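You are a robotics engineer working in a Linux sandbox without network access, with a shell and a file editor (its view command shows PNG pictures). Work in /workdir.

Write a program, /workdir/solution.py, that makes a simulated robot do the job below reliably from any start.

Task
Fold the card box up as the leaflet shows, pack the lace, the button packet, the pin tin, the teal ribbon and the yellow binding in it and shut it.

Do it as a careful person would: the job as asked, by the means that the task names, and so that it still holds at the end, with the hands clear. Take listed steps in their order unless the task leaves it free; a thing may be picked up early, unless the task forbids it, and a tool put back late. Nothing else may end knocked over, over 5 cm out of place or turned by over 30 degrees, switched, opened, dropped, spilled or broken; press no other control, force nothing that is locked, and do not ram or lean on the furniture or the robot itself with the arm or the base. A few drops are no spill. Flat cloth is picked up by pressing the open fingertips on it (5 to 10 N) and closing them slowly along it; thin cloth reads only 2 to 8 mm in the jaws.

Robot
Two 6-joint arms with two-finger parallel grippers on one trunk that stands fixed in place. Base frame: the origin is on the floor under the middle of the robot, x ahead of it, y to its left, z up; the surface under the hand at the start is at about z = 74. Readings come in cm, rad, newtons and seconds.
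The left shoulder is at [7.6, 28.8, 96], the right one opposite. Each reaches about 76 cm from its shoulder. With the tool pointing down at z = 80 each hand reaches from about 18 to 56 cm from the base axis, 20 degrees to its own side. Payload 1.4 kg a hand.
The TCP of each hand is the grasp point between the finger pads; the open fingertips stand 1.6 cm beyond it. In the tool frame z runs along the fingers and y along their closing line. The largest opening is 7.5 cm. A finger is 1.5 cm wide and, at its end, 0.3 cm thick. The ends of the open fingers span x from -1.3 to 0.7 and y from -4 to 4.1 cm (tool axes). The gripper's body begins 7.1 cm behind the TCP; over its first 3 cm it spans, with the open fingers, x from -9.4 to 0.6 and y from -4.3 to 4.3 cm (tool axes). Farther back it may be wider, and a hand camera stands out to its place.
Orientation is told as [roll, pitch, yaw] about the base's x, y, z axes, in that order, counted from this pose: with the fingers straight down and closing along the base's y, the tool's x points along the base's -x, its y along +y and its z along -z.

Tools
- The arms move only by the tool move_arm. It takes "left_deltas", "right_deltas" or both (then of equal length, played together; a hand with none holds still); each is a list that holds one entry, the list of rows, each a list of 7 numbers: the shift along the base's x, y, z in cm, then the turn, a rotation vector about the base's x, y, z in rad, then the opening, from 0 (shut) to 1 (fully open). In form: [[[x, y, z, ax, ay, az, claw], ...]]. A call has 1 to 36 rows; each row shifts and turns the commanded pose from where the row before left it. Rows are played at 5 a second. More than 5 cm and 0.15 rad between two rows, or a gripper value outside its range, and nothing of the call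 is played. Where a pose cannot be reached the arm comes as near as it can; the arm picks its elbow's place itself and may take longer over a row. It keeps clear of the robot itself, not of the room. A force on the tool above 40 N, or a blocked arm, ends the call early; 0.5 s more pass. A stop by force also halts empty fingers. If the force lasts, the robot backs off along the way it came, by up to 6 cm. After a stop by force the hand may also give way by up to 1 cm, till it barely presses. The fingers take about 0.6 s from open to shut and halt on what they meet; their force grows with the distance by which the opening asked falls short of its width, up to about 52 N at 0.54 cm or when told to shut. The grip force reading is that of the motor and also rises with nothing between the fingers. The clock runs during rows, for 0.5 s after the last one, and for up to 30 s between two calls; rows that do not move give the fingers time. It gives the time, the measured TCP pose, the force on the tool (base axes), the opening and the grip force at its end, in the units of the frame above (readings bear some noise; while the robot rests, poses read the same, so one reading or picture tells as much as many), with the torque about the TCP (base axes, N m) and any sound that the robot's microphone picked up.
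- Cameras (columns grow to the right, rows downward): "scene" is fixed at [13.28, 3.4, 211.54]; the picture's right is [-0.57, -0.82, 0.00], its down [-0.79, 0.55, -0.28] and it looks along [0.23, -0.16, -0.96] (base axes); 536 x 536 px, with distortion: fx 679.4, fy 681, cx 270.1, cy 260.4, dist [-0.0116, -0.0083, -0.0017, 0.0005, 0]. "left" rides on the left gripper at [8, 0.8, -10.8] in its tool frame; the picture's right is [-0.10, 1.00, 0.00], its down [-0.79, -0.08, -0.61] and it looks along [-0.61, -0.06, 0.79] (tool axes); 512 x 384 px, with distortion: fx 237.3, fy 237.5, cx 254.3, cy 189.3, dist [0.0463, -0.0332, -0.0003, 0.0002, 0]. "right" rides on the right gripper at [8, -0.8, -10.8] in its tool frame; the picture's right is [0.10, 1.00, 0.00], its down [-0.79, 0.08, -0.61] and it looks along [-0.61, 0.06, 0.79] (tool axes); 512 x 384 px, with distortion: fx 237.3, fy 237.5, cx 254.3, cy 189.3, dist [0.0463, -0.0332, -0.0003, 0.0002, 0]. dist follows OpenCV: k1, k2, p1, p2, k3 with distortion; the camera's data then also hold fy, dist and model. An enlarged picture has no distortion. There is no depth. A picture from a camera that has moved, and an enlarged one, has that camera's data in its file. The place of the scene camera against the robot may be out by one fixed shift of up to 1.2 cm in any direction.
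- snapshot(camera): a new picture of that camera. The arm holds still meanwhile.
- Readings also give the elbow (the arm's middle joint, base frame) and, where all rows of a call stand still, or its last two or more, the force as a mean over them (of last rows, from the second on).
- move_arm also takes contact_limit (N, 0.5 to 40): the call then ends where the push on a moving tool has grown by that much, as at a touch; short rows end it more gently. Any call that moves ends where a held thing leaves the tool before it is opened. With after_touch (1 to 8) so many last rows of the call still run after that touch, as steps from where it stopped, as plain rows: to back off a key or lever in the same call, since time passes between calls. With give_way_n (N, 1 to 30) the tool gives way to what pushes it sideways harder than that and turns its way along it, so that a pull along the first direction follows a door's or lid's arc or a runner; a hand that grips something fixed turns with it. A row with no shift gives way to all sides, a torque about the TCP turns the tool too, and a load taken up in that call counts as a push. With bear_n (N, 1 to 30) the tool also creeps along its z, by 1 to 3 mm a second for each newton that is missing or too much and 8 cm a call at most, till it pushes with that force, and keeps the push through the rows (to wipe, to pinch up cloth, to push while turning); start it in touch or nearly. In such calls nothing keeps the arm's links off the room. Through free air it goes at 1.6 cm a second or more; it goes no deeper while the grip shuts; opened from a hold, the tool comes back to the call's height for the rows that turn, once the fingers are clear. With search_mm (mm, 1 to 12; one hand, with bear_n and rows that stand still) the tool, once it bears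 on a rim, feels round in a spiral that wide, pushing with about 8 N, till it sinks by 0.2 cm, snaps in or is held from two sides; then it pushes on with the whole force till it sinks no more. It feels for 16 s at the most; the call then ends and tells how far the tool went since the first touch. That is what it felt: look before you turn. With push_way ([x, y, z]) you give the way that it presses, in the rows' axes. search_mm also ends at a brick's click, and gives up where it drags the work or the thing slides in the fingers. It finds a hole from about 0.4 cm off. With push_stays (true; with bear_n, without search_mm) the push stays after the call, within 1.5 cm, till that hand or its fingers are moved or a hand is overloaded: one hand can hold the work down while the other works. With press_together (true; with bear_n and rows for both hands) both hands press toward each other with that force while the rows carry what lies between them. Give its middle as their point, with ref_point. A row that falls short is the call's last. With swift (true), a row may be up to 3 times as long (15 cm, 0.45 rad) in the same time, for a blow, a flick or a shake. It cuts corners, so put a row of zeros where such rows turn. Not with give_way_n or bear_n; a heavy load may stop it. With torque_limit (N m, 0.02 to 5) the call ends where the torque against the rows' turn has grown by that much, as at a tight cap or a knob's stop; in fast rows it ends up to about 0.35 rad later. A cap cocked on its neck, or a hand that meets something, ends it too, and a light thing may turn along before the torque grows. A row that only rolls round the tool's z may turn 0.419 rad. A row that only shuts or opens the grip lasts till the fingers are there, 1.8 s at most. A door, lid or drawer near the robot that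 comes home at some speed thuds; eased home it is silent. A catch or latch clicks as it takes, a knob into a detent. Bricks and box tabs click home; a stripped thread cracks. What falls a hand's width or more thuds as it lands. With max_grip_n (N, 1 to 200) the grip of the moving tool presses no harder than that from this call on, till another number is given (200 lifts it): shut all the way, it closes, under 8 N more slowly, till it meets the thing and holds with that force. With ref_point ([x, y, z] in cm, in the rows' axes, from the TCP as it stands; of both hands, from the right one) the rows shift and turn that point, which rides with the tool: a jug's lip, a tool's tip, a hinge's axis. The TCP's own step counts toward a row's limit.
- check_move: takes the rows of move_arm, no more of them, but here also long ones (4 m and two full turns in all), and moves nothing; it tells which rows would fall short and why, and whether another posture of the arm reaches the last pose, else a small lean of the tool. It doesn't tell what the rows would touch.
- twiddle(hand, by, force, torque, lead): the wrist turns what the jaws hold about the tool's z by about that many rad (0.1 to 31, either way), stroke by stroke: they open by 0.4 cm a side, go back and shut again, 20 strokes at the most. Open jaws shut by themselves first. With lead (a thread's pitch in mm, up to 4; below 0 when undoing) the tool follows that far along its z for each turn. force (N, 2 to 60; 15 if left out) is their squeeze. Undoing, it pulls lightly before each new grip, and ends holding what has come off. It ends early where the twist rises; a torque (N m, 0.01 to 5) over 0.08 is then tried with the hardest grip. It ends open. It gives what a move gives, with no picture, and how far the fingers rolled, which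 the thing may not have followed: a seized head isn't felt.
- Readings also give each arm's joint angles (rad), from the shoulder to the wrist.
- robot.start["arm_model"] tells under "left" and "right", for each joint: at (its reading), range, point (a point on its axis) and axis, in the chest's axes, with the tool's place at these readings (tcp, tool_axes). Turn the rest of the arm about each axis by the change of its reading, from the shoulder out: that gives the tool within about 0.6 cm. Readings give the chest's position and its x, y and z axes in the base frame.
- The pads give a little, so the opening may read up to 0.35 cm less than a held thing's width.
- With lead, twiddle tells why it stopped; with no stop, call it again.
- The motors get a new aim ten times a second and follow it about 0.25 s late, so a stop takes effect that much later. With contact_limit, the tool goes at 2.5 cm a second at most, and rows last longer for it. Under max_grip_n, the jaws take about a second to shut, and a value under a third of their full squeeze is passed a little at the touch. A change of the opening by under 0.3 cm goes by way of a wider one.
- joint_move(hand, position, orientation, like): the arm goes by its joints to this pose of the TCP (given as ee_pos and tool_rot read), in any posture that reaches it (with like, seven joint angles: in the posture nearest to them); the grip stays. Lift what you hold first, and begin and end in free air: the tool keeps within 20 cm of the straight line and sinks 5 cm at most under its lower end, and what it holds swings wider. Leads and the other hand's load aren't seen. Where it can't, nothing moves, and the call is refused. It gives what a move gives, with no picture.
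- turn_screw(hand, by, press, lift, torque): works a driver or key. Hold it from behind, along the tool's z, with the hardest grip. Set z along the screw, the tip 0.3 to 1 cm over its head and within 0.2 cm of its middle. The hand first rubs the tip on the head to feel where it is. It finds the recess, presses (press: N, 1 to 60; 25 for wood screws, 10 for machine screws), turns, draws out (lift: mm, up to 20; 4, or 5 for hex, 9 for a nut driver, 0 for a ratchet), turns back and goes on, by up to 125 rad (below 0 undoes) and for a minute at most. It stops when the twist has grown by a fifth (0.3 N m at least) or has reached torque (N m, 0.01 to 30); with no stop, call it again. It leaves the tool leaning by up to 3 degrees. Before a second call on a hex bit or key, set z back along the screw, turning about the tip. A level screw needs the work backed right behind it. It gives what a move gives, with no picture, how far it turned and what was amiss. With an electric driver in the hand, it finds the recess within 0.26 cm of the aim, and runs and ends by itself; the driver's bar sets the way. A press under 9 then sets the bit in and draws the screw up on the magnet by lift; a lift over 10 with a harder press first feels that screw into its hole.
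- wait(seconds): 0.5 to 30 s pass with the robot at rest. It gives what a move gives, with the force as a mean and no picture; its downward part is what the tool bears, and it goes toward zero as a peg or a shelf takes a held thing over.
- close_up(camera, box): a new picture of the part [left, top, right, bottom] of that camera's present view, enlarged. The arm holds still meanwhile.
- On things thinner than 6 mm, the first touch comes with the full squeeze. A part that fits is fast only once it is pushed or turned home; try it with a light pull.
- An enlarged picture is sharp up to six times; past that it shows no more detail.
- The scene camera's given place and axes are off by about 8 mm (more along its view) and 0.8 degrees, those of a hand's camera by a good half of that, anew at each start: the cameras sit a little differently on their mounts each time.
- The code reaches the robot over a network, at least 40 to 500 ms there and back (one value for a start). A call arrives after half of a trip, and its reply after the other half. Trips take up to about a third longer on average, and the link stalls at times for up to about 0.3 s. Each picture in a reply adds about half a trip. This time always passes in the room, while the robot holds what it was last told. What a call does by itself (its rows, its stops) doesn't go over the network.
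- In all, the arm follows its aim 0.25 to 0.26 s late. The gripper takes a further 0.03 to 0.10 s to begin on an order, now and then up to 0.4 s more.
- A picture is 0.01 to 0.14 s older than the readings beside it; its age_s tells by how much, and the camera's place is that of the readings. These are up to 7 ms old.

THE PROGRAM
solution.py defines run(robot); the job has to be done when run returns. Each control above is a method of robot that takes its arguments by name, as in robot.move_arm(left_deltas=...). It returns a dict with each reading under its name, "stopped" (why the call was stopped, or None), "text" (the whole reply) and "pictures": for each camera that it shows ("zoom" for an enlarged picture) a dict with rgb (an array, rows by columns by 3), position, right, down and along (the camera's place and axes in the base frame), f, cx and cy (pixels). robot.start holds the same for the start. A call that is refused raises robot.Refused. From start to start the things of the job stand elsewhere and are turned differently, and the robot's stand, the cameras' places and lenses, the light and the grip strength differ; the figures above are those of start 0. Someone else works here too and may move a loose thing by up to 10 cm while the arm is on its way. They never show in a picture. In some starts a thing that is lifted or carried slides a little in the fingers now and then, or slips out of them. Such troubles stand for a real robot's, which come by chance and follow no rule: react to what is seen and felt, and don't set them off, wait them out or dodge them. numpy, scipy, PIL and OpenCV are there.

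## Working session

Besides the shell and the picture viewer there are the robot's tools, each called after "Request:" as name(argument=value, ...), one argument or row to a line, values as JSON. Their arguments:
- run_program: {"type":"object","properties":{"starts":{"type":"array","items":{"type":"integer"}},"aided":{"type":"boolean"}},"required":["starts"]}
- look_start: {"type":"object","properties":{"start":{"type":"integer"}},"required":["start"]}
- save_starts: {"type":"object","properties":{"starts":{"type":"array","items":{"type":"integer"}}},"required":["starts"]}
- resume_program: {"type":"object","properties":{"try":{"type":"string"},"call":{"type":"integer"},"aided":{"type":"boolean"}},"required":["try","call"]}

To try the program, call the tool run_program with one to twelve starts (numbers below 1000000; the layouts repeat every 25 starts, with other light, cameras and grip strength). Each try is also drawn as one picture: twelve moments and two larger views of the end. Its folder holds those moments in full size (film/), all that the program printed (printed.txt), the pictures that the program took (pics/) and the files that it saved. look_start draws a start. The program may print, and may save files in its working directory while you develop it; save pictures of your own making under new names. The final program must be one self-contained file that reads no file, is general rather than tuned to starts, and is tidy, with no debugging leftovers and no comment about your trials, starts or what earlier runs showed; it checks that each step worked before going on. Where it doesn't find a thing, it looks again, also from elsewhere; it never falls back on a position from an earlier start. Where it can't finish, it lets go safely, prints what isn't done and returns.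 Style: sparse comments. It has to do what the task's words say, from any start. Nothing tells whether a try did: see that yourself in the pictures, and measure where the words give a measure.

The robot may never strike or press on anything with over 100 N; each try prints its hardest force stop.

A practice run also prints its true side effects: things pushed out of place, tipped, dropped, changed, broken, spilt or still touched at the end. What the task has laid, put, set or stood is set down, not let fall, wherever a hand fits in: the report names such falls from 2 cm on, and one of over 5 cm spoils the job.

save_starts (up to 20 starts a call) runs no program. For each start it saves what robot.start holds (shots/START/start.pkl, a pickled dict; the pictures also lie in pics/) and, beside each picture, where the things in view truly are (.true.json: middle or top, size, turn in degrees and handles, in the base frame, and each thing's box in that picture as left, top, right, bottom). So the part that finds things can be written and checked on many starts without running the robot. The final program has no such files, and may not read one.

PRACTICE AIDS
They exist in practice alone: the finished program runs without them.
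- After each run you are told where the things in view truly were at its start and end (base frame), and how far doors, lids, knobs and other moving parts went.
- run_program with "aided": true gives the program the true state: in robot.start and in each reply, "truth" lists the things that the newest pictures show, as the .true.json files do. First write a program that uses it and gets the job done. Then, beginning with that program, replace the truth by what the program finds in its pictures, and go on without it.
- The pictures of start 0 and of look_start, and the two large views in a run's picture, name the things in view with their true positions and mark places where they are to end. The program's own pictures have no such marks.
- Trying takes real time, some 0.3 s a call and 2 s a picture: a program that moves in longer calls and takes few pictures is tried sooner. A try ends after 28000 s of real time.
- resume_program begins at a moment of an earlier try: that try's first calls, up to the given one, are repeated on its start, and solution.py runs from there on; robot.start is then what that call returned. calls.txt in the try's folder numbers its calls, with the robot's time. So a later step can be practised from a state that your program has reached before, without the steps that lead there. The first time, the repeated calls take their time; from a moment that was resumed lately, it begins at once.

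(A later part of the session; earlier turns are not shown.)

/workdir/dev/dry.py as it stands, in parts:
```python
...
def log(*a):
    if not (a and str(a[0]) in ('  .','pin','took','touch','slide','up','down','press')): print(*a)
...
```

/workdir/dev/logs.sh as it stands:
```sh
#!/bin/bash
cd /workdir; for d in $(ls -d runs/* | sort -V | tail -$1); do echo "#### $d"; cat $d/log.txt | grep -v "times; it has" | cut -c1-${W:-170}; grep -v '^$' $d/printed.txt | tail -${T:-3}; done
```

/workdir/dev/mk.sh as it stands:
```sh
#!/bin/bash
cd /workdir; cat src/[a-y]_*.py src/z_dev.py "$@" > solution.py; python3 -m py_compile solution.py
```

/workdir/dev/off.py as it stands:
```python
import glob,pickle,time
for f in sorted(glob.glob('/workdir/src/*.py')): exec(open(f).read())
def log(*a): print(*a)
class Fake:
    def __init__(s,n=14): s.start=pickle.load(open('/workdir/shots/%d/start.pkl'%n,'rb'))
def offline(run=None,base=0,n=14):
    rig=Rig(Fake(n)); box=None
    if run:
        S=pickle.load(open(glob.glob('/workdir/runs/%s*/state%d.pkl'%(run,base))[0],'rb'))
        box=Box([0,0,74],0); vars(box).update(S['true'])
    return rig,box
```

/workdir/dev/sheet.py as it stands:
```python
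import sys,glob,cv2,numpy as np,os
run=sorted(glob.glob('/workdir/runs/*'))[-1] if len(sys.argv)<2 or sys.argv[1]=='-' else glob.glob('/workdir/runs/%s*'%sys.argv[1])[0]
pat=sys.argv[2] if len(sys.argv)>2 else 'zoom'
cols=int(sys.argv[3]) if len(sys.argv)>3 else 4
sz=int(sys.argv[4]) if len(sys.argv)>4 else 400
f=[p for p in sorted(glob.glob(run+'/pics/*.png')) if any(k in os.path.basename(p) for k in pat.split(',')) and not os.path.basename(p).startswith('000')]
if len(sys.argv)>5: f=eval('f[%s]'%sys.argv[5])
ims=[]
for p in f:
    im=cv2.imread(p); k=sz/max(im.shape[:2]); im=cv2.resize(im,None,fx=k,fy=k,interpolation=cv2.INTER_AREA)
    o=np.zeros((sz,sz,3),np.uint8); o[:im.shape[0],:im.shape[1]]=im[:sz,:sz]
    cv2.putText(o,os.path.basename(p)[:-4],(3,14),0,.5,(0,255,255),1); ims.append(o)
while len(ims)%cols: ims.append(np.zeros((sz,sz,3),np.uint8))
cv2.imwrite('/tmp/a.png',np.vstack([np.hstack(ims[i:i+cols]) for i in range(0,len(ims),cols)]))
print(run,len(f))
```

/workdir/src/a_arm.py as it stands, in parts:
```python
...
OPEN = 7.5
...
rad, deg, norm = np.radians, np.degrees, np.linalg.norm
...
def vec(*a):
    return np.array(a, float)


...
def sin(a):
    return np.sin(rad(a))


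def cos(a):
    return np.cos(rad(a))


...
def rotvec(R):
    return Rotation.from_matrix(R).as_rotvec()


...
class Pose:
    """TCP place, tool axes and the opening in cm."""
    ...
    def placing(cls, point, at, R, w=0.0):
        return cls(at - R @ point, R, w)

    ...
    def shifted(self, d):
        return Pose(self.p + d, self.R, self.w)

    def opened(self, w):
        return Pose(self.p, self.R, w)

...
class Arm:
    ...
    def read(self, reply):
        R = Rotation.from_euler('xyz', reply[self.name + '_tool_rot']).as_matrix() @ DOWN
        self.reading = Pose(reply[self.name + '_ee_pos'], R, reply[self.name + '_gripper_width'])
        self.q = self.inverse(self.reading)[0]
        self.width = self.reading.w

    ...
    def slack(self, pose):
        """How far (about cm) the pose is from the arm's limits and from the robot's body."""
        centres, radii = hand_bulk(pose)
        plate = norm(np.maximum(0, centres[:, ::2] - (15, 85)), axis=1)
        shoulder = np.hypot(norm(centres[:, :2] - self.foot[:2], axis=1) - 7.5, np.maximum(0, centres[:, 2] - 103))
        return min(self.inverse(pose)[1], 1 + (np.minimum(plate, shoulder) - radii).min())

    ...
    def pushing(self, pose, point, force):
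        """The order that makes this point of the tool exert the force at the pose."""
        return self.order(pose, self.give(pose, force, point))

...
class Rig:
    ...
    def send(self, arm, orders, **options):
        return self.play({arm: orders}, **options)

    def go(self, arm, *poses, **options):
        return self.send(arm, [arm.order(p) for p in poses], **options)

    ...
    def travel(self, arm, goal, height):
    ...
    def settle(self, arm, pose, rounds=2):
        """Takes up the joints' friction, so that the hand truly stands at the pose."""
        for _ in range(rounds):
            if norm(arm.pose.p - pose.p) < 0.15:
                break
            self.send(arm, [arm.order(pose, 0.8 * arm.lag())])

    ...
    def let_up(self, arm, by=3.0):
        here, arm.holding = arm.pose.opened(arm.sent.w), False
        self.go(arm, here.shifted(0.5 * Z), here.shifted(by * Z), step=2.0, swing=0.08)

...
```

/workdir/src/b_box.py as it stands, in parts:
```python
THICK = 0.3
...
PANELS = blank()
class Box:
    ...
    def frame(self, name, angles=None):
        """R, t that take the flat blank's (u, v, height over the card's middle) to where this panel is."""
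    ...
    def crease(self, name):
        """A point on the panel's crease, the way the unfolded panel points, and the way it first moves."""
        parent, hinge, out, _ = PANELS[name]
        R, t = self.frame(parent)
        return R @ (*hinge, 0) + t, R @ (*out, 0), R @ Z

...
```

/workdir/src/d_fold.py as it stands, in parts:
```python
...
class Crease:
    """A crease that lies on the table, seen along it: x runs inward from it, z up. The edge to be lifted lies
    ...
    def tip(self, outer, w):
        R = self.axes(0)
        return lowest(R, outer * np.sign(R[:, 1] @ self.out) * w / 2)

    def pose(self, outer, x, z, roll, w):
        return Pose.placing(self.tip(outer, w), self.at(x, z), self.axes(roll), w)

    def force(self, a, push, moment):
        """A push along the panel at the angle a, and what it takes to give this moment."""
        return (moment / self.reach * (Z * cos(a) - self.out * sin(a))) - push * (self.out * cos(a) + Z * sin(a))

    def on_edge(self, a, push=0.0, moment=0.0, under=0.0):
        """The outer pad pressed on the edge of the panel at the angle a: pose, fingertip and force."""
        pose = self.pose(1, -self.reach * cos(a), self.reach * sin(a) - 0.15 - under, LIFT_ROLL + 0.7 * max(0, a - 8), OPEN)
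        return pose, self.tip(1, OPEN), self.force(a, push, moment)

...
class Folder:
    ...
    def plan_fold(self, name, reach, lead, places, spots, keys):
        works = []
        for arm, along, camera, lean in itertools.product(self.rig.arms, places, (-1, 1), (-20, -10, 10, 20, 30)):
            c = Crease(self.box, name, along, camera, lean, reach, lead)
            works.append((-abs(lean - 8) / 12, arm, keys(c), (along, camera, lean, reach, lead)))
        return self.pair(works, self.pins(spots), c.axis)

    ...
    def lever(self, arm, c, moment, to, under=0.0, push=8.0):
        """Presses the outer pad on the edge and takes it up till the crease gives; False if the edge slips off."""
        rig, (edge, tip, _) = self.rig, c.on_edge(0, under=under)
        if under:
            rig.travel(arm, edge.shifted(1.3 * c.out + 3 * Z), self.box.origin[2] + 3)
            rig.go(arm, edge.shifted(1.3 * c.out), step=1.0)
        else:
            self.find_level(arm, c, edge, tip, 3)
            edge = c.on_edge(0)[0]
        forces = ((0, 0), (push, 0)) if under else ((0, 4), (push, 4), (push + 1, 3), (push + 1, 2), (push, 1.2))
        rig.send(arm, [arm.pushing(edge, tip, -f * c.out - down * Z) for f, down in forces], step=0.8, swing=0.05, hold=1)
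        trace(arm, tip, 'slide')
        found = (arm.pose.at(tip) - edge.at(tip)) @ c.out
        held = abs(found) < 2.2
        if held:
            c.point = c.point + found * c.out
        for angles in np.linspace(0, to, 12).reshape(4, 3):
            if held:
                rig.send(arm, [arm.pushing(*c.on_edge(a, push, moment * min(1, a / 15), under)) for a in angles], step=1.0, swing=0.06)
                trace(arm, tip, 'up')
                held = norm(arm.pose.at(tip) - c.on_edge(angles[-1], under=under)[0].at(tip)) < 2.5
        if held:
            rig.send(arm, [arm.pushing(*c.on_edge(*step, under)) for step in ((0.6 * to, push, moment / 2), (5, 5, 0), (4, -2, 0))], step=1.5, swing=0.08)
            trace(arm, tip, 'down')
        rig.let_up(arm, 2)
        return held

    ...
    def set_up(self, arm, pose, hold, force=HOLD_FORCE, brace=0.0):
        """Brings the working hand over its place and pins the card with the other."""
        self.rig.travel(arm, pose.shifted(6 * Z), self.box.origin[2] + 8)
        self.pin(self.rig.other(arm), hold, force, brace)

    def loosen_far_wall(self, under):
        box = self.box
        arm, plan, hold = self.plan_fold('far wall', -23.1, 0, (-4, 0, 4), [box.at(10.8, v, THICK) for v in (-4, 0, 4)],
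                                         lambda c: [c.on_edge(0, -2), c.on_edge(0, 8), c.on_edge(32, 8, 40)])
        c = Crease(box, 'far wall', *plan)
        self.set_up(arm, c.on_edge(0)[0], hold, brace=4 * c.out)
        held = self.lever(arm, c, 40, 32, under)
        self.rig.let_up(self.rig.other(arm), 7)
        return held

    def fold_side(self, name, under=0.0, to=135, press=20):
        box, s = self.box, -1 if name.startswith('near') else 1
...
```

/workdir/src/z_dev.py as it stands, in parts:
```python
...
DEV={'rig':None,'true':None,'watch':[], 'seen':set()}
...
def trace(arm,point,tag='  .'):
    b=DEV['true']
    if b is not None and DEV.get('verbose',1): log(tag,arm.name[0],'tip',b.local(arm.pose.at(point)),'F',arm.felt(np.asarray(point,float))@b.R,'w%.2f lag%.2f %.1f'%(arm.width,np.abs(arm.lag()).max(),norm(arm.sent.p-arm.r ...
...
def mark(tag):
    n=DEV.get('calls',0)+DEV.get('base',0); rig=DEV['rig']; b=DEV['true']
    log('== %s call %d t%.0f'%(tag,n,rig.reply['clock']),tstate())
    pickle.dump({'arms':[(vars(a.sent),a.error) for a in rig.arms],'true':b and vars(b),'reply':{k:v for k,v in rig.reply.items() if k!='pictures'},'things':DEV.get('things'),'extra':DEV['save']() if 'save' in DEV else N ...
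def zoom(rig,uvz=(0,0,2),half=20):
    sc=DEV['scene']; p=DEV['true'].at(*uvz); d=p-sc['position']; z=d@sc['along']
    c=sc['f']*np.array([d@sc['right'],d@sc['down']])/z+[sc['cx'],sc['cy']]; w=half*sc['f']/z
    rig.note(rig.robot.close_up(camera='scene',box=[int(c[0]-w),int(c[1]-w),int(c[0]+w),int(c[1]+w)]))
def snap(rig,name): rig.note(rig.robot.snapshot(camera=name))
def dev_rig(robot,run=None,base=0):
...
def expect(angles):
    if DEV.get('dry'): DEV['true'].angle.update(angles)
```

```bash
cd /workdir && W=200 dev/logs.sh 1; python3 dev/sheet.py - zoom 3 520 -3:
```

```text
#### runs/066_start14
took r tip [7.02 0.99 5.2 ] F [  8.13   1.53 -12.99] w0.01 lag0.19 4.9 (39.9 -7.9 5) nW89? fW89 nF90? fF90 nB85 fB80 F89 T85 I94 nw1? fw1
== moved call 296 t601 (40.9 -11.0 1) nW89 fW89? nF90 fF90 nB85 fB80? F89 T85 I94 nw1 fw1?
pair right  hold [11.13 19.94  1.99] [ 0.22 -0.1  -0.97] room 4.2 merit 7.1
pin l tip [10.83 20.24  0.13] F [ -0.29   0.55 -19.22] w0.00 lag0.11 8.5 (40.9 -11.0 1) B-0 L0 fw-0
took r tip [-9.24  2.92  3.99] F [-0.23  0.16  1.28] w0.23 lag0.02 0.2 (40.9 -11.0 1) B-0 L0 fw-0
tipped r tip [-6.8   2.84 12.92] F [2.62 0.18 6.28] w1.08 lag0.04 2.6 (42.8 -11.0 2 tilt(26, 79.3)) B-10 L12 fw23
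== far wing loose call 314 t638 (41.2 -11.2 2) nW89 fW89? nF90 fF90 nB85 fB80? F89 T85 I94 nw1 fw5?
pair left [0, 1, -20, 3.95, 22] hold [-6.48 17.1   1.89] [ 0.15  0.19 -0.97] room 3.6 merit 0.5
pin r tip [-6.38 16.8  -0.08] F [  2.73   0.28 -23.03] w0.00 lag0.12 9.3 (41.2 -11.2 2) B-0 L0 fw5
touch l tip [14.12 20.85  0.16] F [ 0.29 -1.34 -2.61] w7.48 lag0.02 0.9 (41.2 -11.2 2) B-0 L0 fw5
slide l tip [12.8  20.93  0.21] F [-5.28 -0.61 -2.12] w7.49 lag0.12 3.9 (41.2 -11.2 2) B-0 L0 fw5
  . l tip [12.75 20.86  0.87] F [-6.14 -1.02  1.91] w7.49 lag0.13 3.8 (41.2 -11.2 2) B-0 L0 fw13
  . l tip [12.64 20.85  1.04] F [-6.85 -1.19  1.93] w7.49 lag0.16 4.3 (41.2 -11.2 2) B-0 L0 fw16
  . l tip [12.55 20.83  1.25] F [-7.5  -1.15  1.33] w7.02 lag0.18 4.7 (41.2 -11.2 2) B-0 L0 fw19
  . l tip [12.46 20.86  1.48] F [-7.28 -1.08  1.87] w6.11 lag0.17 4.6 (41.2 -11.2 2) B-0 L0 fw22
  . l tip [12.29 20.85  1.74] F [-7.55 -0.98  2.98] w5.12 lag0.17 4.7 (41.2 -11.2 2) B-0 L0 fw26
  . l tip [10.89 20.81  3.25] F [-6.45 -2.03  1.34] w3.93 lag0.14 4.2 (41.2 -11.2 2) B-0 L0 fw55
  . l tip [ 8.88 20.88  3.82] F [-5.36 -3.65 -2.96] w3.60 lag0.10 4.3 (41.2 -11.2 2) B-0 L0 fw88
  . l tip [ 6.58 20.29  2.48] F [-3.7  -1.92 -2.39] w3.59 lag0.07 3.2 (41.2 -11.2 2) B-0 L0 fw134
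== far wing call 338 t688 (41.2 -11.2 2) nW89 fW89? nF90 fF90 nB85 fB80? F89 T85 I94 nw1 fw68?
pair right  hold [-11.   24.    1.9] [ 0.  0. -1.] room 4.1 merit 7.5
pin l tip [-10.94  24.44   0.25] F [ -0.06   0.42 -18.83] w0.00 lag0.09 2.7 (41.2 -11.2 2) B-0 L0 nw-0
took r tip [9.07 3.11 4.17] F [ 0.33  0.46 -0.9 ] w0.32 lag0.05 0.3 (41.2 -11.2 2) B0 L-0 nw-0
tipped r tip [ 7.08  3.2  13.11] F [-2.99  0.9   5.31] w0.89 lag0.06 1.9 (38.2 -11.7 -1 tilt(22, 80.0)) B-10 L8 nw19
== near wing loose call 356 t723 (40.0 -11.7 -1) nW89 fW89? nF90 fF90 nB85 fB80? F89 T85 I94 nw3 fw68?
pair left [0, 1, 20, 3.95, 22] hold [ 3.43 16.31  1.75] [ 0.01  0.47 -0.88] room 1.6 merit -0.1
pin r tip [ 2.84 16.58 -0.1 ] F [ -2.22  -0.04 -16.7 ] w0.00 lag0.12 9.8 (40.0 -11.7 -1) B-0 L0 nw3
touch l tip [-13.62  20.83   0.2 ] F [  5.    -3.66 -16.79] w7.49 lag0.05 1.1 (39.9 -11.7 -1) B-0 L0 nw3
slide l tip [-12.22  20.99   0.29] F [ 4.25 -0.6  -1.57] w7.51 lag0.05 2.9 (39.9 -11.7 -1) B-0 L0 nw2
  . l tip [-12.09  20.97   0.44] F [ 5.19 -0.76  4.11] w7.51 lag0.12 5.9 (39.9 -11.7 -1) B-0 L0 nw3
  . l tip [-12.04  20.99   0.89] F [ 5.33 -1.1   4.34] w7.51 lag0.12 6.3 (39.9 -11.7 -1) B-0 L0 nw10
  . l tip [-8.96 19.34  2.71] F [-0.77  0.66  6.97] w7.36 lag0.04 2.7 (40.0 -11.7 -1) B-0 L0 nw5
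== near wing call 375 t765 (39.9 -11.7 -1) nW89 fW89? nF90 fF90 nB85 fB80? F89 T85 I94 nw5 fw68?
pair right  hold [-2.  30.7  1.9] [ 0.  0. -1.] room 4.2 merit 7.7
pin l tip [-1.9  30.98  0.15] F [ -0.23   0.36 -19.15] w0.00 lag0.09 3.7 (39.9 -11.7 -1) B-0 L0 fl-0
took r tip [-9.4   2.91  4.09] F [0.21 0.07 0.12] w0.23 lag0.01 0.2 (40.0 -11.7 -1) B-0 L-0 fl-0
tipped r tip [-9.45  3.03 20.37] F [0.12 2.45 1.48] w0.23 lag0.04 1.5 (40.1 -3.7 -1 tilt(2, 90.5)) B-44 L-8 fl54
== flap loose call 393 t800 (40.0 -11.5 -1 tilt(6, 75.0)) nW89 fW89? nF90 fF90 nB85 fB80? F89 T85 I94 B-12? L1 nw5 fw68? fl12
pair left [-2, -1, 10, 3.95, 22] hold [-3.01 14.22  1.8 ] [ 0.32  0.34 -0.88] room 4.4 merit 4.8
pin r tip [-3.32 14.74 -0.08] F [ -0.2    1.94 -17.51] w0.00 lag0.16 9.8 (40.1 -11.4 -1 tilt(2, 74.4)) B-7 L5 fl12
NOTE ['stopped in row 2 (left hand): the force on the tool passed its limit at 41 N (the readings are from after the stop); the commanded pose is now the measured one']
touch l tip [-2.76 32.88  0.14] F [0. 0. 0.] w7.49 lag0.00 0.0 (40.1 -11.3 -1 tilt(3, 74.6)) B-9 L4 fl12
slide l tip [-1.71 31.51  0.14] F [-1.83 -0.44  4.93] w7.49 lag0.04 1.2 (39.9 -12.9 -2 tilt(2, 74.4)) B-7 L6 fl14
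  . l tip [-1.44 31.27  0.87] F [-1.51 -1.65  7.14] w7.49 lag0.07 2.1 (39.8 -13.0 -2 tilt(2, 74.4)) B-7 L6 fl25
  . l tip [-1.49 31.22  1.29] F [-2.11 -0.08  8.66] w7.49 lag0.05 1.8 (39.8 -13.0 -2 tilt(2, 74.4)) B-7 L6 fl30
  . l tip [-1.79 31.4   1.79] F [-2.43  0.88  8.36] w7.21 lag0.06 1.5 (39.9 -13.0 -2 tilt(2, 74.4)) B-7 L5 fl30
  . l tip [-2.39 31.83  2.31] F [-1.85  1.4   6.95] w6.04 lag0.05 1.1 (39.9 -13.0 -2 tilt(2, 74.4)) B-7 L5 fl19
  . l tip [-2.47 31.91  2.7 ] F [-1.75  1.47  6.51] w5.13 lag0.05 1.0 (39.9 -13.0 -2 tilt(2, 74.4)) B-7 L5 fl19
  . l tip [-2.31 31.51  3.3 ] F [-1.73  0.92  6.95] w3.90 lag0.05 1.1 (39.9 -13.0 -2 tilt(2, 74.4)) B-7 L5 fl19
  . l tip [-2.04 30.16  3.9 ] F [-1.68  0.41  5.35] w3.75 lag0.05 0.9 (39.9 -13.0 -2 tilt(2, 74.4)) B-7 L5 fl19
  . l tip [-1.99 29.49  3.85] F [-1.81 -0.17  5.17] w3.91 lag0.05 1.0 (39.9 -13.0 -2 tilt(2, 74.4)) B-7 L5 fl19
  . l tip [-2.22 28.79  3.73] F [-1.54 -0.36  4.41] w3.72 lag0.04 0.9 (39.9 -13.0 -2 tilt(2, 74.4)) B-7 L5 fl19
  . l tip [-2.29 28.67  3.67] F [-1.58 -0.49  4.54] w3.89 lag0.04 0.9 (39.9 -13.0 -2 tilt(2, 74.4)) B-7 L5 fl19
  . l tip [-2.36 28.61  3.66] F [-1.65 -0.44  5.29] w3.61 lag0.05 1.0 (39.9 -13.0 -2 tilt(2, 74.4)) B-7 L5 fl19
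== flap call 421 t847 (39.7 -13.2 -2 tilt(4, 74.7)) nW89 fW89? nF90 fF90 nB85 fB80? F89 T85 I94 B-9? L3 nw5 fw68? fl19
/workdir/runs/066_start14 3
```

```bash
cd /workdir && cat > src/e_lid.py <<'E'


class Flap:
    """A wing or the flap of the standing lid, taken between the fingers."""

    def __init__(self, box, name, raised):
        _, hinge, out, _ = PANELS[name]
        R, t = box.frame('lid', {'back': raised, 'lid': 0})
        self.out, self.normal, self.up = R @ (*out, 0), R @ Z, R @ Y
        self.point = R @ (hinge[0], 28.25 if name == 'flap' else 24.6, 0) + t

    def axes(self, a):
        return self.out * cos(a) + self.normal * sin(a), self.normal * cos(a) - self.out * sin(a)

    def wing(self, a, tilt, w, r=2.7, lift=0.0):
        """From above, the camera on the side of the crease."""
        radial, _ = self.axes(a)
        z, x = -self.up * cos(tilt) - radial * sin(tilt), self.up * sin(tilt) - radial * cos(tilt)
        return Pose.placing(1.6 * Z, self.point + r * radial + lift * self.up, np.c_[x, np.cross(z, x), z], w)

    def squeeze(self, inward, a, tilt, w, side, lift=0.0):
        """One finger behind the lid, this far inward from the crease, the other before the folded wing."""
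        radial, normal = self.axes(-a)
        z = -self.up * cos(tilt) - radial * sin(tilt)
        x = side * (self.up * sin(tilt) - radial * cos(tilt))
        at = self.point - inward * self.out - THICK / 2 * self.normal + w / 2 * normal + lift * self.up
        return Pose.placing(1.6 * Z, at, np.c_[x, np.cross(z, x), z], w)

    def flap(self, a, tilt, w, side, along=0.0, r=1.3):
        radial, _ = self.axes(a)
        axis = np.cross(self.up, self.normal)
        z, x = -radial * cos(tilt) - axis * sin(tilt), side * (radial * sin(tilt) - axis * cos(tilt))
        return Pose.placing(1.6 * Z, self.point + r * radial + along * axis, np.c_[x, np.cross(z, x), z], w)
E
cat > /tmp/p.py <<'E'
exec(open('/workdir/dev/off.py').read())
rig,box=offline('065',283); fo=Folder(rig,box); L=rig.left
for x,y,yaw in itertools.product((38,44),(-16,-8,0),(0,12,25)):
  box.origin=vec(x,y,74); box.yaw=yaw; out=[]
  for a in (55,85):
    for name in ('near wing','far wing'):
      f=Flap(box,name,a)
      tw=[L.slack(f.wing(w,t,0)) for w,t in ((0,0),(50,5),(100,15),(145,25))]
      side=1 if name[0]=='f' else -1
      sq=[L.slack(f.squeeze(i,an,0 if side>0 else 30,w,side)) for i,an,w in ((1,30,6),(2.5,0,1))]
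      out.append('%4.0f%3.0f%3.0f%3.0f|%3.0f'%(*tw,min(sq)))
  fl=max((min(L.slack(Flap(box,'flap',a).flap(w,t,0,s)) for a,w in ((55,0),(45,50),(35,100))),t,s) for t in (-30,0,30) for s in (-1,1))
  print(x,y,yaw,'\t',' '.join(out),np.round(fl))
E
python3 /tmp/p.py
```

```text
38 -16 0 	   -3 13 12  5|  6    2  0  4  8|  5    1  4 -6 -9| 11   -9-12-11 -1| -7 [  4. -30.   1.]
38 -16 12 	    6 10 13 10|  6   10  6  7 13| 12    7  2 -6 -8|  8   -5 -9-10 -3| -3 [  1. -30.  -1.]
38 -16 25 	    6  8 10 11|  6   17 12 11 15| 11    5 -3 -7 -7|  5   -2 -6 -9 -5|  0 [ -4. -30.  -1.]
38 -8 0 	   -9 12 14  6|  6    4  3  7  5|  6   -1  8 -1-10| 12   -5 -7 -5  5| -3 [ 11. -30.   1.]
38 -8 12 	    2 10 13 10|  5   11  8 11 10| 13    5  7 -3 -9| 12   -3 -5 -5  4|  1 [  4. -30.   1.]
38 -8 25 	    6  8 10 11|  6   19 15 15 15| 16   10  5 -7 -5| 10    3 -4 -6  2|  4 [  1. -30.  -1.]
38 0 0 	  -19  6 12  5|  3    4  4 10  1|  7   -4 10  4 -3| 11   -3 -4 -4  5|  0 [ 11. -30.   1.]
38 0 12 	   -5  9 10  9|  3   11  9 13  6| 13    3  9  3 -2| 12    2 -4 -2 10|  4 [  8. -30.   1.]
38 0 25 	    4  8  7  9|  3   17 15 16 13| 13    9  8  2 -0| 12    6  1 -1  7|  7 [  4. -30.  -1.]
44 -16 0 	   -6 13  8 -1|  9   -3 -5 -1  6| -1   -2  2 -7-11|  8  -13-16-14 -4|-11 [  3. -30.   1.]
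44 -16 12 	    2 15 10  5|  6    4  1  3 11|  6    4 -3 -8-10|  6  -10-14-14 -5| -8 [ -0. -30.  -1.]
44 -16 25 	    8 13 11  9|  6   12  7  6 13| 12    3 -3-10 -9|  3   -5-11-13 -6| -4 [ -5. -30.  -1.]
44 -8 0 	  -12  9 12  2|  9   -2 -3  2  3|  1   -4  7 -7 -9| 14  -10-12 -9  2| -7 [ 10. -30.   1.]
44 -8 12 	   -2 15 14  7|  6    5  3  6  8|  8    2  6 -7 -9| 12   -6-10 -8  1| -4 [  4. -30.   1.]
44 -8 25 	    8 13 16 12|  6   13  9 10 14| 15    8  3 -7 -8| 10   -2 -7 -7 -4| -2 [  1. -30.  -1.]
44 0 0 	  -19  4 11  2|  9   -2 -2  4 -0|  1   -8  9  1-10| 14   -7 -8 -4  4| -4 [ 13. -30.   1.]
44 0 12 	   -9 12 14  6|  6    5  4  8  5|  7   -1  8  0-10| 13   -3 -6 -5  6| -3 [ 11. -30.   1.]
44 0 25 	    4 12 12 11|  4   12 10 13 11| 15    6  7 -1 -6| 12    0 -4 -5  6|  2 [  4. -30.   1.]
```

```bash
cd /workdir && python3 - <<'E'
s=open('src/d_fold.py').read()
s=s.replace('''        if held:
            rig.send(arm, [arm.pushing(*c.on_edge(*step, under)) for step in ((0.6 * to, push, moment / 2), (5, 5, 0), (4, -2, 0))], step=1.5, swing=0.08)
            trace(arm, tip, 'down')
        rig.let_up(arm, 2)
        return held''','''        return held''')
s=s.replace('''        held = self.lever(arm, c, 40, 32, under)
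''','''        held = self.lever(arm, c, 40, 32, under)
        if held:
            self.rig.send(arm, [arm.pushing(*c.on_edge(*step, under)) for step in ((19, 8, 20), (5, 5, 0), (4, -2, 0))], step=1.5, swing=0.08)
        self.rig.let_up(arm, 2)
''')
open('src/d_fold.py','w').write(s)
E
cat > dev/w2.py <<'E'
def behind(c,a):
    r=c.reach-np.interp(a,[25,70],[0.3,3])
    return c.pose(1,-r*cos(a)-.15*sin(a),r*sin(a)-.3,np.interp(a,[25,90],[0,-28]),OPEN), c.tip(1,OPEN), c.force(a,0,20)
def run(robot):
  try:
    rig=dev_rig(robot,'065',283); box=DEV['true']; fo=Folder(rig,box); fo.table_edge=22
    rig.let_up(rig.right,6); rig.let_up(rig.left,7)
    DEV['watch']=['back','lid','near wing','far wing','flap']
    arm,plan,hold=fo.plan_fold('back',24.05,0,(-3,0,3),[box.at(u,v,.3) for u in (-3,0,3) for v in (-3,0)],
        lambda c:[c.on_edge(0,-2),c.on_edge(0,8),c.on_edge(25,8,30)]+[behind(c,a) for a in (45,70,95)])
    c=Crease(box,'back',*plan)
    fo.set_up(arm,c.on_edge(0)[0],hold,brace=3*c.out)
    if not fo.lever(arm,c,30,24): log('slipped')
    for group in ((30,36,45),(55,65,75),(85,95)):
        rig.send(arm,[arm.pushing(*behind(c,a)) for a in group],step=1.5,swing=.08); trace(arm,c.tip(1,OPEN),'raise')
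    rig.go(arm,*[behind(c,a)[0] for a in (80,65,50,42)],step=2.5,swing=.1); rig.go(arm,arm.pose.opened(OPEN).shifted(5*Z+3*c.out))
    expect({'back':48,'lid':4}); zoom(rig,(0,10,5),24); mark('raised')
    raised=box.angle['back']+.75*box.angle['lid']
    for name in ('far wing','near wing'):
        f=Flap(box,name,raised)
        rig.travel(arm,f.wing(15,0,5,lift=9),74+20); snap(rig,arm.name)
        rig.go(arm,f.wing(15,0,5)); rig.settle(arm,f.wing(15,0,5),1)
        rig.send(arm,[arm.sent.opened(0)],hold=2,max_grip_n=35); trace(arm,1.6*Z,'grip')
        for a in (45,75,105,130,145):
            p=f.wing(a,np.interp(a,[40,145],[0,25]),0)
            rig.go(arm,p,step=1,swing=.12); trace(arm,1.6*Z,'twist %d'%a); log('    err',(arm.pose.p-p.p)@box.R,deg(rotvec(arm.pose.R@p.R.T))@box.R)
        snap(rig,arm.name); zoom(rig,(0,10,5),24)
        rig.go(arm,f.wing(110,17,0),f.wing(80,10,0),step=1,swing=.12)
        rig.go(arm,f.wing(80,10,3),snap=True,hold=2); rig.go(arm,f.wing(80,10,3,lift=9)); expect({name:78}); snap(rig,arm.name); mark(name)
    zoom(rig,(0,10,5),24)
  except Trouble as e: log(e)
E
dev/mk.sh dev/w2.py && python3 dev/dry.py | cut -c1-200 | grep -v err
```

```text
pair left [-3, -1, 10, 24.05, 0] hold [-3.14 -0.64  1.86] [-0.27  0.38 -0.88] room 4.6 merit 5.5
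slipped
raise l tip [-2.86 23.83 14.36] F [ 0. -0. -0.] w7.50 lag0.00 0.0 (39.5 -7.9 4) B0? L-0? nw1? fw1? fl0?
raise l tip [-2.9  13.24 18.81] F [-0. -0.  0.] w7.50 lag0.00 0.0 (39.5 -7.9 4) B0? L-0? nw1? fw1? fl0?
raise l tip [-2.95  6.01 19.42] F [-0. -0. -0.] w7.50 lag0.00 0.0 (39.5 -7.9 4) B0? L-0? nw1? fw1? fl0?
== raised call 307 t42 (39.5 -7.9 4) nW89? fW89? nF90? fF90? nB85? fB80? F89? T85? I94? B48? L4? nw1? fw1?
grip l tip [11.31 17.96 13.37] F [-0. -0.  0.] w0.00 lag0.00 0.0 (39.5 -7.9 4) B48? L4? nw1? fw1? fl0?
twist 45 l tip [10.62 17.02 14.13] F [ 0. -0. -0.] w0.00 lag0.00 0.0 (39.5 -7.9 4) B48? L4? nw1? fw1? fl0?
twist 75 l tip [ 9.41 16.47 14.58] F [ 0. -0. -0.] w0.00 lag0.00 0.0 (39.5 -7.9 4) B48? L4? nw1? fw1? fl0?
twist 105 l tip [ 8.01 16.47 14.58] F [-0.  0.  0.] w0.00 lag0.00 0.0 (39.5 -7.9 4) B48? L4? nw1? fw1? fl0?
twist 130 l tip [ 6.97 16.89 14.24] F [ 0.  0. -0.] w0.00 lag0.00 0.0 (39.5 -7.9 4) B48? L4? nw1? fw1? fl0?
twist 145 l tip [ 6.5  17.29 13.91] F [-0.  0.  0.] w0.00 lag0.00 0.0 (39.5 -7.9 4) B48? L4? nw1? fw1? fl0?
== far wing call 322 t62 (39.5 -7.9 4) nW89? fW89? nF90? fF90? nB85? fB80? F89? T85? I94? B48? L4? nw1? fw78?
grip l tip [-11.31  17.95  13.38] F [ 0. -0. -0.] w0.00 lag0.00 0.0 (39.5 -7.9 4) B48? L4? nw1? fw78? fl0?
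twist 45 l tip [-10.6   17.01  14.14] F [ 0. -0. -0.] w0.00 lag0.00 0.0 (39.5 -7.9 4) B48? L4? nw1? fw78? fl0?
twist 75 l tip [-9.39 16.47 14.57] F [ 0. -0.  0.] w0.00 lag0.00 0.0 (39.5 -7.9 4) B48? L4? nw1? fw78? fl0?
twist 105 l tip [-7.99 16.48 14.57] F [-0.  0.  0.] w0.00 lag0.00 0.0 (39.5 -7.9 4) B48? L4? nw1? fw78? fl0?
twist 130 l tip [-6.96 16.9  14.23] F [-0. -0. -0.] w0.00 lag0.00 0.0 (39.5 -7.9 4) B48? L4? nw1? fw78? fl0?
twist 145 l tip [-6.49 17.3  13.9 ] F [ 0.  0. -0.] w0.00 lag0.00 0.0 (39.5 -7.9 4) B48? L4? nw1? fw78? fl0?
== near wing call 337 t85 (39.5 -7.9 4) nW89? fW89? nF90? fF90? nB85? fB80? F89? T85? I94? B48? L4? nw78? fw78?
cpu 2 sim 85 calls 55
```

Request:
resume_program(
  try="065_start14",
  call=283,
  aided=true,
)

```text
start 14: the program ran to its end; ended at 616 s after 24 calls; force stops 0; side effects: trim box is still touched; picture: runs/067_start14/film.png
truly, at the start (base frame, cm): card box middle [40.1, -4.6, 74.1], turned 10.0 degrees; lace middle [35.9, 34.5, 74.9], turned 166.0 degrees; card box inside top [40.1, -4.4, 74.3], turned 10.0 degrees; button packet middle [62.3, 33.9, 74.9], turned -16.0 degrees; pin tin middle [60.5, -25.9, 74.9], turned -12.0 degrees; teal ribbon middle [42.0, -30.7, 74.9], turned 151.0 degrees; yellow binding middle [49.5, -43.3, 74.9], turned 73.0 degrees; card box left back ear middle [26.9, 3.7, 74.1], turned to 0.0 degrees (shut 90.0, open 0.0); card box left lid wing middle [26.0, 14.1, 74.1], turned to 0.0 degrees (shut 90.0, open 0.0); card box back wall middle [38.2, 5.8, 74.1], turned to -0.0 degrees (shut 90.0, open 0.0); card box left side middle [28.7, -6.6, 74.1], turned to 0.0 degrees (shut 90.0, open 0.0); card box lid middle [36.4, 15.7, 74.1], turned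 to 0.0 degrees (shut 90.0, open 0.0); card box left front ear middle [30.6, -17.2, 74.1], turned to -0.0 degrees (shut 90.0, open 0.0); card box front wall middle [42.0, -15.0, 74.1], turned to -0.0 degrees (shut 90.0, open 0.0); card box wall top middle [42.5, -17.7, 74.1], turned to -0.0 degrees (shut 90.0, open 0.0); card box lid flap middle [34.7, 25.2, 74.1], turned to 0.0 degrees (shut 90.0, open 0.0)
truly, at the end (base frame, cm): card box middle [39.5, -7.9, 74.1], turned 4.0 degrees; lace middle [35.9, 34.5, 74.9], turned 166.0 degrees; card box inside top [39.5, -7.7, 74.3], turned 4.0 degrees; button packet middle [62.3, 33.9, 74.9], turned -16.0 degrees; pin tin middle [60.5, -25.9, 74.9], turned -12.0 degrees; teal ribbon middle [42.0, -30.5, 74.9], turned 152.0 degrees; yellow binding middle [49.5, -43.3, 74.9], turned 73.0 degrees; card box left side middle [30.3, -8.6, 76.6], turned to 89.0 degrees (shut 90.0, open 0.0); card box inner wall middle [40.1, -15.3, 76.6], turned to 94.3 degrees (shut 90.0, open 0.0); card box left front ear middle [33.9, -16.2, 76.6], turned to 89.6 degrees (shut 90.0, open 0.0); card box front wall middle [40.1, -16.0, 76.6], turned to 89.4 degrees (shut 90.0, open 0.0); card box wall top middle [40.1, -15.7, 79.0], turned to 84.8 degrees (shut 90.0, open 0.0); card box left back ear middle [32.4, -0.3, 76.6], turned to 85.0 degrees (shut 90.0, open 0.0); card box back wall middle [38.7, 2.7, 74.1], turned to 0.1 degrees (shut 90.0, open 0.0); card box right side middle [48.7, -7.2, 76.6], turned to 89.0 degrees (shut 90.0, open 0.0); card box right back ear middle [45.4, 0.9, 76.6], turned to 80.2 degrees (shut 90.0, open 0.0)
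truly, parts that move: card box left back ear turns from 90 (shut) to 0 (open) degrees: 0 at the start, 0 to 85 on the way, 85 at the end; card box left lid wing turns from 90 (shut) to 0 (open) degrees: 0 at the start, 0 to 1.1 on the way, 1.1 at the end; card box back wall turns from 90 (shut) to 0 (open) degrees: -0 at the start, -0 to 8.4 on the way, 0.1 at the end; card box left side turns from 90 (shut) to 0 (open) degrees: 0 at the start, 0 to 89 on the way, 89 at the end; card box lid turns from 90 (shut) to 0 (open) degrees: 0 at the start, -0.3 to 18.6 on the way, 2.5 at the end; card box left front ear turns from 90 (shut) to 0 (open) degrees: -0 at the start, -0 to 89.6 on the way, 89.6 at the end; card box front wall turns from 90 (shut) to 0 (open) degrees: -0 at the start, -0 to 89.4 on the way, 89.4 at the end; card box wall top turns from 90 (shut) to 0 (open) degrees: -0 at the start, -0 to 84.8 on the way, 84.8 at the end
```

```bash
cd /workdir && W=200 dev/logs.sh 1; python3 dev/sheet.py - zoom,left 4 400 -10:
```

```text
#### runs/067_start14
pair left [-3, -1, 10, 24.05, 0] hold [-3.14 -0.64  1.86] [-0.27  0.38 -0.88] room 4.6 merit 5.5
pin r tip [-2.88 -0.14 -0.07] F [  0.17   3.23 -22.75] w0.00 lag0.17 6.4 (39.5 -7.9 4) B0 L-0 nw1? fw1? fl0
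touch l tip [-2.93 33.81 -0.1 ] F [ 0.79 -0.89 -6.62] w7.48 lag0.03 0.7 (39.5 -7.9 4) B0 L-0 nw1? fw1? fl0
slide l tip [-2.84 31.84 -0.05] F [-0.27 -7.15 -0.28] w7.49 lag0.12 3.4 (39.5 -7.9 4) B0 L-0 nw1 fw1? fl-0
up l tip [-2.79 31.81  1.47] F [-0.78 -7.86  3.25] w7.49 lag0.13 4.0 (39.5 -7.9 4) B2 L2 nw1? fw1? fl-0
up l tip [-2.74 31.43  4.2 ] F [-0.78 -7.95  2.53] w7.49 lag0.13 4.0 (39.5 -7.9 4) B4 L8 nw1? fw1? fl0
up l tip [-2.65 30.79  6.83] F [-0.9  -8.22  1.96] w7.49 lag0.13 4.2 (39.5 -7.9 4) B7 L12 nw1? fw1? fl2
up l tip [-2.6  29.68  9.43] F [-0.86 -7.92  0.48] w7.49 lag0.12 4.1 (39.5 -7.9 4) B8 L19 nw1? fw1? fl3
raise l tip [-2.91 23.87 15.47] F [-0.31 -0.62  2.31] w7.49 lag0.01 0.6 (39.5 -7.9 4) B0 L2 nw1? fw1? fl3?
raise l tip [-2.86 13.32 20.06] F [-0.25 -0.56  0.79] w7.49 lag0.02 0.5 (39.5 -7.9 4) B0 L2 nw1? fw1? fl3?
raise l tip [-3.14  6.16 20.83] F [ 0.2  -0.96 -0.31] w7.49 lag0.02 0.5 (39.5 -7.9 4) B0 L2 nw1? fw1? fl3?
== raised call 307 t616 (39.5 -7.9 4) nW89 fW89 nF90 fF90? nB85 fB80 F89 T85 I94 L2 nw1? fw1? fl3?
the left hand cannot get where it is needed
/workdir/runs/067_start14 2
```

View /tmp/a.png

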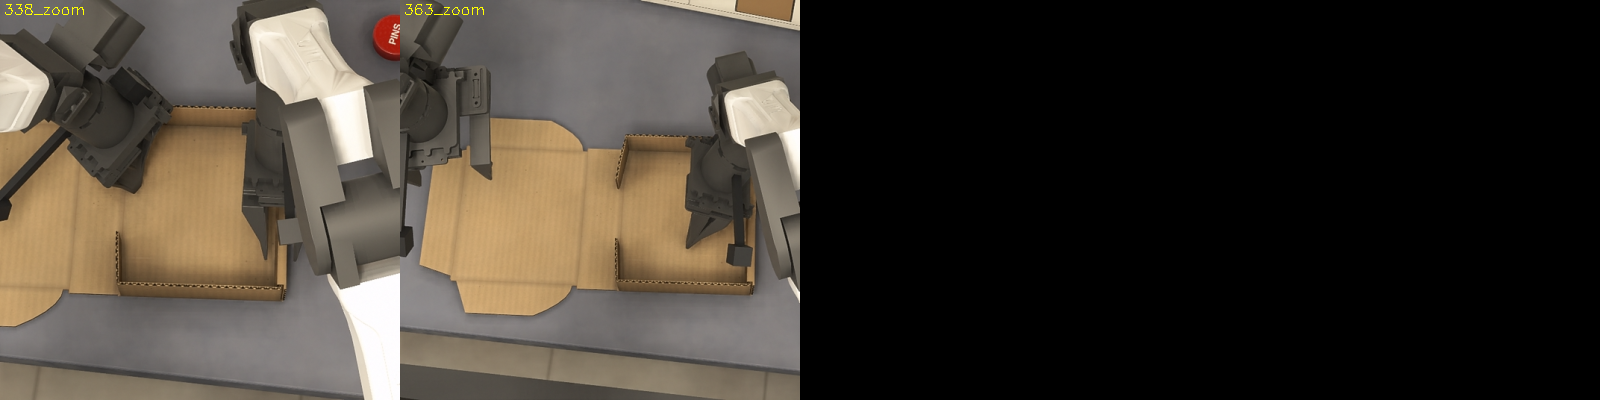

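```bash
cd /workdir && python3 - <<'E'
s=open('dev/w2.py').read()
i=s.index('def run'); j=s.index("    raised=box")
s='''def under(c,a,d,roll,push,w=OPEN):
    p=c.pose(1,-c.reach*cos(a),c.reach*sin(a),roll,w)
    return p.shifted(d*p.R[:,2]), c.tip(1,w), c.force(a,push,25)
def lidgrip(c,back,lid,w,s=13.8):
    a=back+lid
    return c.pose(0,-4.8*cos(back)-s*cos(a),4.8*sin(back)+s*sin(a),a-90,w)
def run(robot):
  try:
    rig=dev_rig(robot,'065',283); box=DEV['true']; fo=Folder(rig,box); fo.table_edge=22
    rig.let_up(rig.right,6); rig.let_up(rig.left,7)
    DEV['watch']=['back','lid','near wing','far wing','flap']
    arm,plan,hold=fo.plan_fold('back',24.05,0,(-3,0,3),[box.at(u,v,.3) for u in (-3,0,3) for v in (-3,0)],
        lambda c:[c.on_edge(0,-2),c.on_edge(0,8),under(c,14,.5,-50,6)]+[(lidgrip(c,b,l,0),Z,0*Z) for b,l in ((40,0),(90,-20))])
    c=Crease(box,'back',*plan)
    fo.set_up(arm,c.on_edge(0)[0],hold,brace=3*c.out)
    if not fo.lever(arm,c,30,12): log('slipped')
    for st in ((13,.2,-30,7),(14,.4,-48,6),(18,1.2,-52,4),(26,2.2,-52,2),(35,3,-52,0)):
        rig.send(arm,[arm.pushing(*under(c,*st))],step=1.0,swing=.08); trace(arm,c.tip(1,OPEN),'under')
    c=Crease(box,'back',plan[0],plan[1],0,24.05)
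    rig.go(arm,lidgrip(c,38,0,1.5,16),lidgrip(c,38,0,1.5),step=1.5); trace(arm,1.6*Z,'in')
    rig.send(arm,[arm.sent.opened(0)],hold=2,max_grip_n=35); trace(arm,1.6*Z,'grip'); snap(rig,arm.name)
    for b,l in ((55,-3),(75,-10),(92,-15)):
        rig.send(arm,[arm.pushing(lidgrip(c,b,l,0),Z,c.force(b,0,25))],step=1.5,swing=.08); trace(arm,1.6*Z,'raise')
    rig.go(arm,lidgrip(c,70,-8,0),lidgrip(c,50,0,0),step=2,swing=.1); trace(arm,1.6*Z,'back')
    rig.go(arm,lidgrip(c,50,0,4),snap=True,hold=2); rig.go(arm,lidgrip(c,50,0,4,21))
    expect({'back':48,'lid':4}); zoom(rig,(0,10,5),24); mark('raised')
    if box.angle['back']<30: return
'''+s[j:]
open('dev/w2.py','w').write(s)
E
dev/mk.sh dev/w2.py && python3 dev/dry.py | cut -c1-200 | grep -v "err\|twist"
```

```text
pair left [-3, -1, 10, 24.05, 0] hold [-3.  -3.   1.9] [ 0.  0. -1.] room 8.3 merit 7.8
slipped
under l tip [-3.3  28.7   4.76] F [ 0.  0. -0.] w7.50 lag0.00 0.0 (39.5 -7.9 4) B0? L-0? nw1? fw1? fl0?
under l tip [-3.71 29.31  5.11] F [-0. -0.  0.] w7.50 lag0.00 0.0 (39.5 -7.9 4) B0? L-0? nw1? fw1? fl0?
under l tip [-3.32 28.91  5.94] F [-0. -0.  0.] w7.50 lag0.00 0.0 (39.5 -7.9 4) B0? L-0? nw1? fw1? fl0?
under l tip [-2.86 27.42  8.17] F [-0. -0. -0.] w7.50 lag0.00 0.0 (39.5 -7.9 4) B0? L-0? nw1? fw1? fl0?
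under l tip [-2.46 25.23 10.88] F [-0. -0.  0.] w7.50 lag0.00 0.0 (39.5 -7.9 4) B0? L-0? nw1? fw1? fl0?
in l tip [-3.   22.81 11.6 ] F [-0. -0. -0.] w1.50 lag0.00 0.0 (39.5 -7.9 4) B0? L-0? nw1? fw1? fl0?
grip l tip [-3.   22.81 11.6 ] F [-0. -0. -0.] w0.00 lag0.00 0.0 (39.5 -7.9 4) B0? L-0? nw1? fw1? fl0?
raise l tip [-2.96 19.03 15.31] F [ 0. -0. -0.] w0.00 lag0.00 0.0 (39.5 -7.9 4) B0? L-0? nw1? fw1? fl0?
raise l tip [-2.92 14.75 17.56] F [-0. -0. -0.] w0.00 lag0.00 0.0 (39.5 -7.9 4) B0? L-0? nw1? fw1? fl0?
raise l tip [-2.91 10.53 18.53] F [ 0. -0. -0.] w0.00 lag0.00 0.0 (39.5 -7.9 4) B0? L-0? nw1? fw1? fl0?
back l tip [-3.   20.11 14.39] F [-0. -0. -0.] w0.00 lag0.00 0.0 (39.5 -7.9 4) B0? L-0? nw1? fw1? fl0?
== raised call 316 t51 (39.5 -7.9 4) nW89? fW89? nF90? fF90? nB85? fB80? F89? T85? I94? B48? L4? nw1? fw1?
grip l tip [11.31 17.96 13.37] F [-0. -0.  0.] w0.00 lag0.00 0.0 (39.5 -7.9 4) B48? L4? nw1? fw1? fl0?
== far wing call 331 t71 (39.5 -7.9 4) nW89? fW89? nF90? fF90? nB85? fB80? F89? T85? I94? B48? L4? nw1? fw78?
grip l tip [-11.31  17.95  13.38] F [ 0. -0. -0.] w0.00 lag0.00 0.0 (39.5 -7.9 4) B48? L4? nw1? fw78? fl0?
== near wing call 346 t94 (39.5 -7.9 4) nW89? fW89? nF90? fF90? nB85? fB80? F89? T85? I94? B48? L4? nw78? fw78?
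cpu 2 sim 94 calls 64
```

Request:
resume_program(
  try="065_start14",
  call=283,
  aided=true,
)

```text
start 14: the program ran to its end; ended at 627 s after 33 calls; force stops 1, the hardest at 40 N; side effects: trim box is still touched; picture: runs/068_start14/film.png
truly, at the start (base frame, cm): card box middle [40.1, -4.6, 74.1], turned 10.0 degrees; lace middle [35.9, 34.5, 74.9], turned 166.0 degrees; card box inside top [40.1, -4.4, 74.3], turned 10.0 degrees; button packet middle [62.3, 33.9, 74.9], turned -16.0 degrees; pin tin middle [60.5, -25.9, 74.9], turned -12.0 degrees; teal ribbon middle [42.0, -30.7, 74.9], turned 151.0 degrees; yellow binding middle [49.5, -43.3, 74.9], turned 73.0 degrees; card box left back ear middle [26.9, 3.7, 74.1], turned to 0.0 degrees (shut 90.0, open 0.0); card box left lid wing middle [26.0, 14.1, 74.1], turned to 0.0 degrees (shut 90.0, open 0.0); card box back wall middle [38.2, 5.8, 74.1], turned to -0.0 degrees (shut 90.0, open 0.0); card box left side middle [28.7, -6.6, 74.1], turned to 0.0 degrees (shut 90.0, open 0.0); card box lid middle [36.4, 15.7, 74.1], turned to 0.0 degrees (shut 90.0, open 0.0); card box left front ear middle [30.6, -17.2, 74.1], turned to -0.0 degrees (shut 90.0, open 0.0); card box front wall middle [42.0, -15.0, 74.1], turned to -0.0 degrees (shut 90.0, open 0.0); card box wall top middle [42.5, -17.7, 74.1], turned to -0.0 degrees (shut 90.0, open 0.0); card box lid flap middle [34.7, 25.2, 74.1], turned to 0.0 degrees (shut 90.0, open 0.0)
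truly, at the end (base frame, cm): card box middle [39.7, -9.6, 74.2], turned 3.0 degrees; lace middle [35.9, 34.5, 74.9], turned 166.0 degrees; card box inside top [39.7, -9.4, 74.3], turned 3.0 degrees; button packet middle [62.3, 33.9, 74.9], turned -16.0 degrees; pin tin middle [60.5, -25.9, 74.9], turned -12.0 degrees; teal ribbon middle [42.0, -30.5, 74.9], turned 152.0 degrees; yellow binding middle [49.5, -43.3, 74.9], turned 73.0 degrees; card box inner wall middle [40.1, -17.0, 76.7], turned to 94.3 degrees (shut 90.0, open 0.0); card box left side middle [30.5, -10.1, 76.6], turned to 89.0 degrees (shut 90.0, open 0.0); card box left front ear middle [33.9, -17.7, 76.6], turned to 89.6 degrees (shut 90.0, open 0.0); card box front wall middle [40.2, -17.7, 76.6], turned to 89.4 degrees (shut 90.0, open 0.0); card box wall top middle [40.1, -17.4, 79.0], turned to 84.8 degrees (shut 90.0, open 0.0); card box left back ear middle [32.8, -1.9, 76.7], turned to 84.9 degrees (shut 90.0, open 0.0); card box right side middle [48.9, -9.1, 76.6], turned to 89.0 degrees (shut 90.0, open 0.0); card box back wall middle [39.1, 1.0, 74.2], turned to -1.0 degrees (shut 90.0, open 0.0); card box right back ear middle [45.8, -0.9, 76.7], turned to 80.1 degrees (shut 90.0, open 0.0)
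truly, parts that move: card box left back ear turns from 90 (shut) to 0 (open) degrees: 0 at the start, 0 to 85 on the way, 84.9 at the end; card box left lid wing turns from 90 (shut) to 0 (open) degrees: 0 at the start, 0 to 1.1 on the way, 1.1 at the end; card box back wall turns from 90 (shut) to 0 (open) degrees: -0 at the start, -1.3 to 6.2 on the way, -1 at the end; card box left side turns from 90 (shut) to 0 (open) degrees: 0 at the start, 0 to 89 on the way, 89 at the end; card box lid turns from 90 (shut) to 0 (open) degrees: 0 at the start, -0.3 to 38 on the way, 38 at the end; card box left front ear turns from 90 (shut) to 0 (open) degrees: -0 at the start, -0 to 89.6 on the way, 89.6 at the end; card box front wall turns from 90 (shut) to 0 (open) degrees: -0 at the start, -0 to 89.4 on the way, 89.4 at the end; card box wall top turns from 90 (shut) to 0 (open) degrees: -0 at the start, -0 to 84.8 on the way, 84.8 at the end
```

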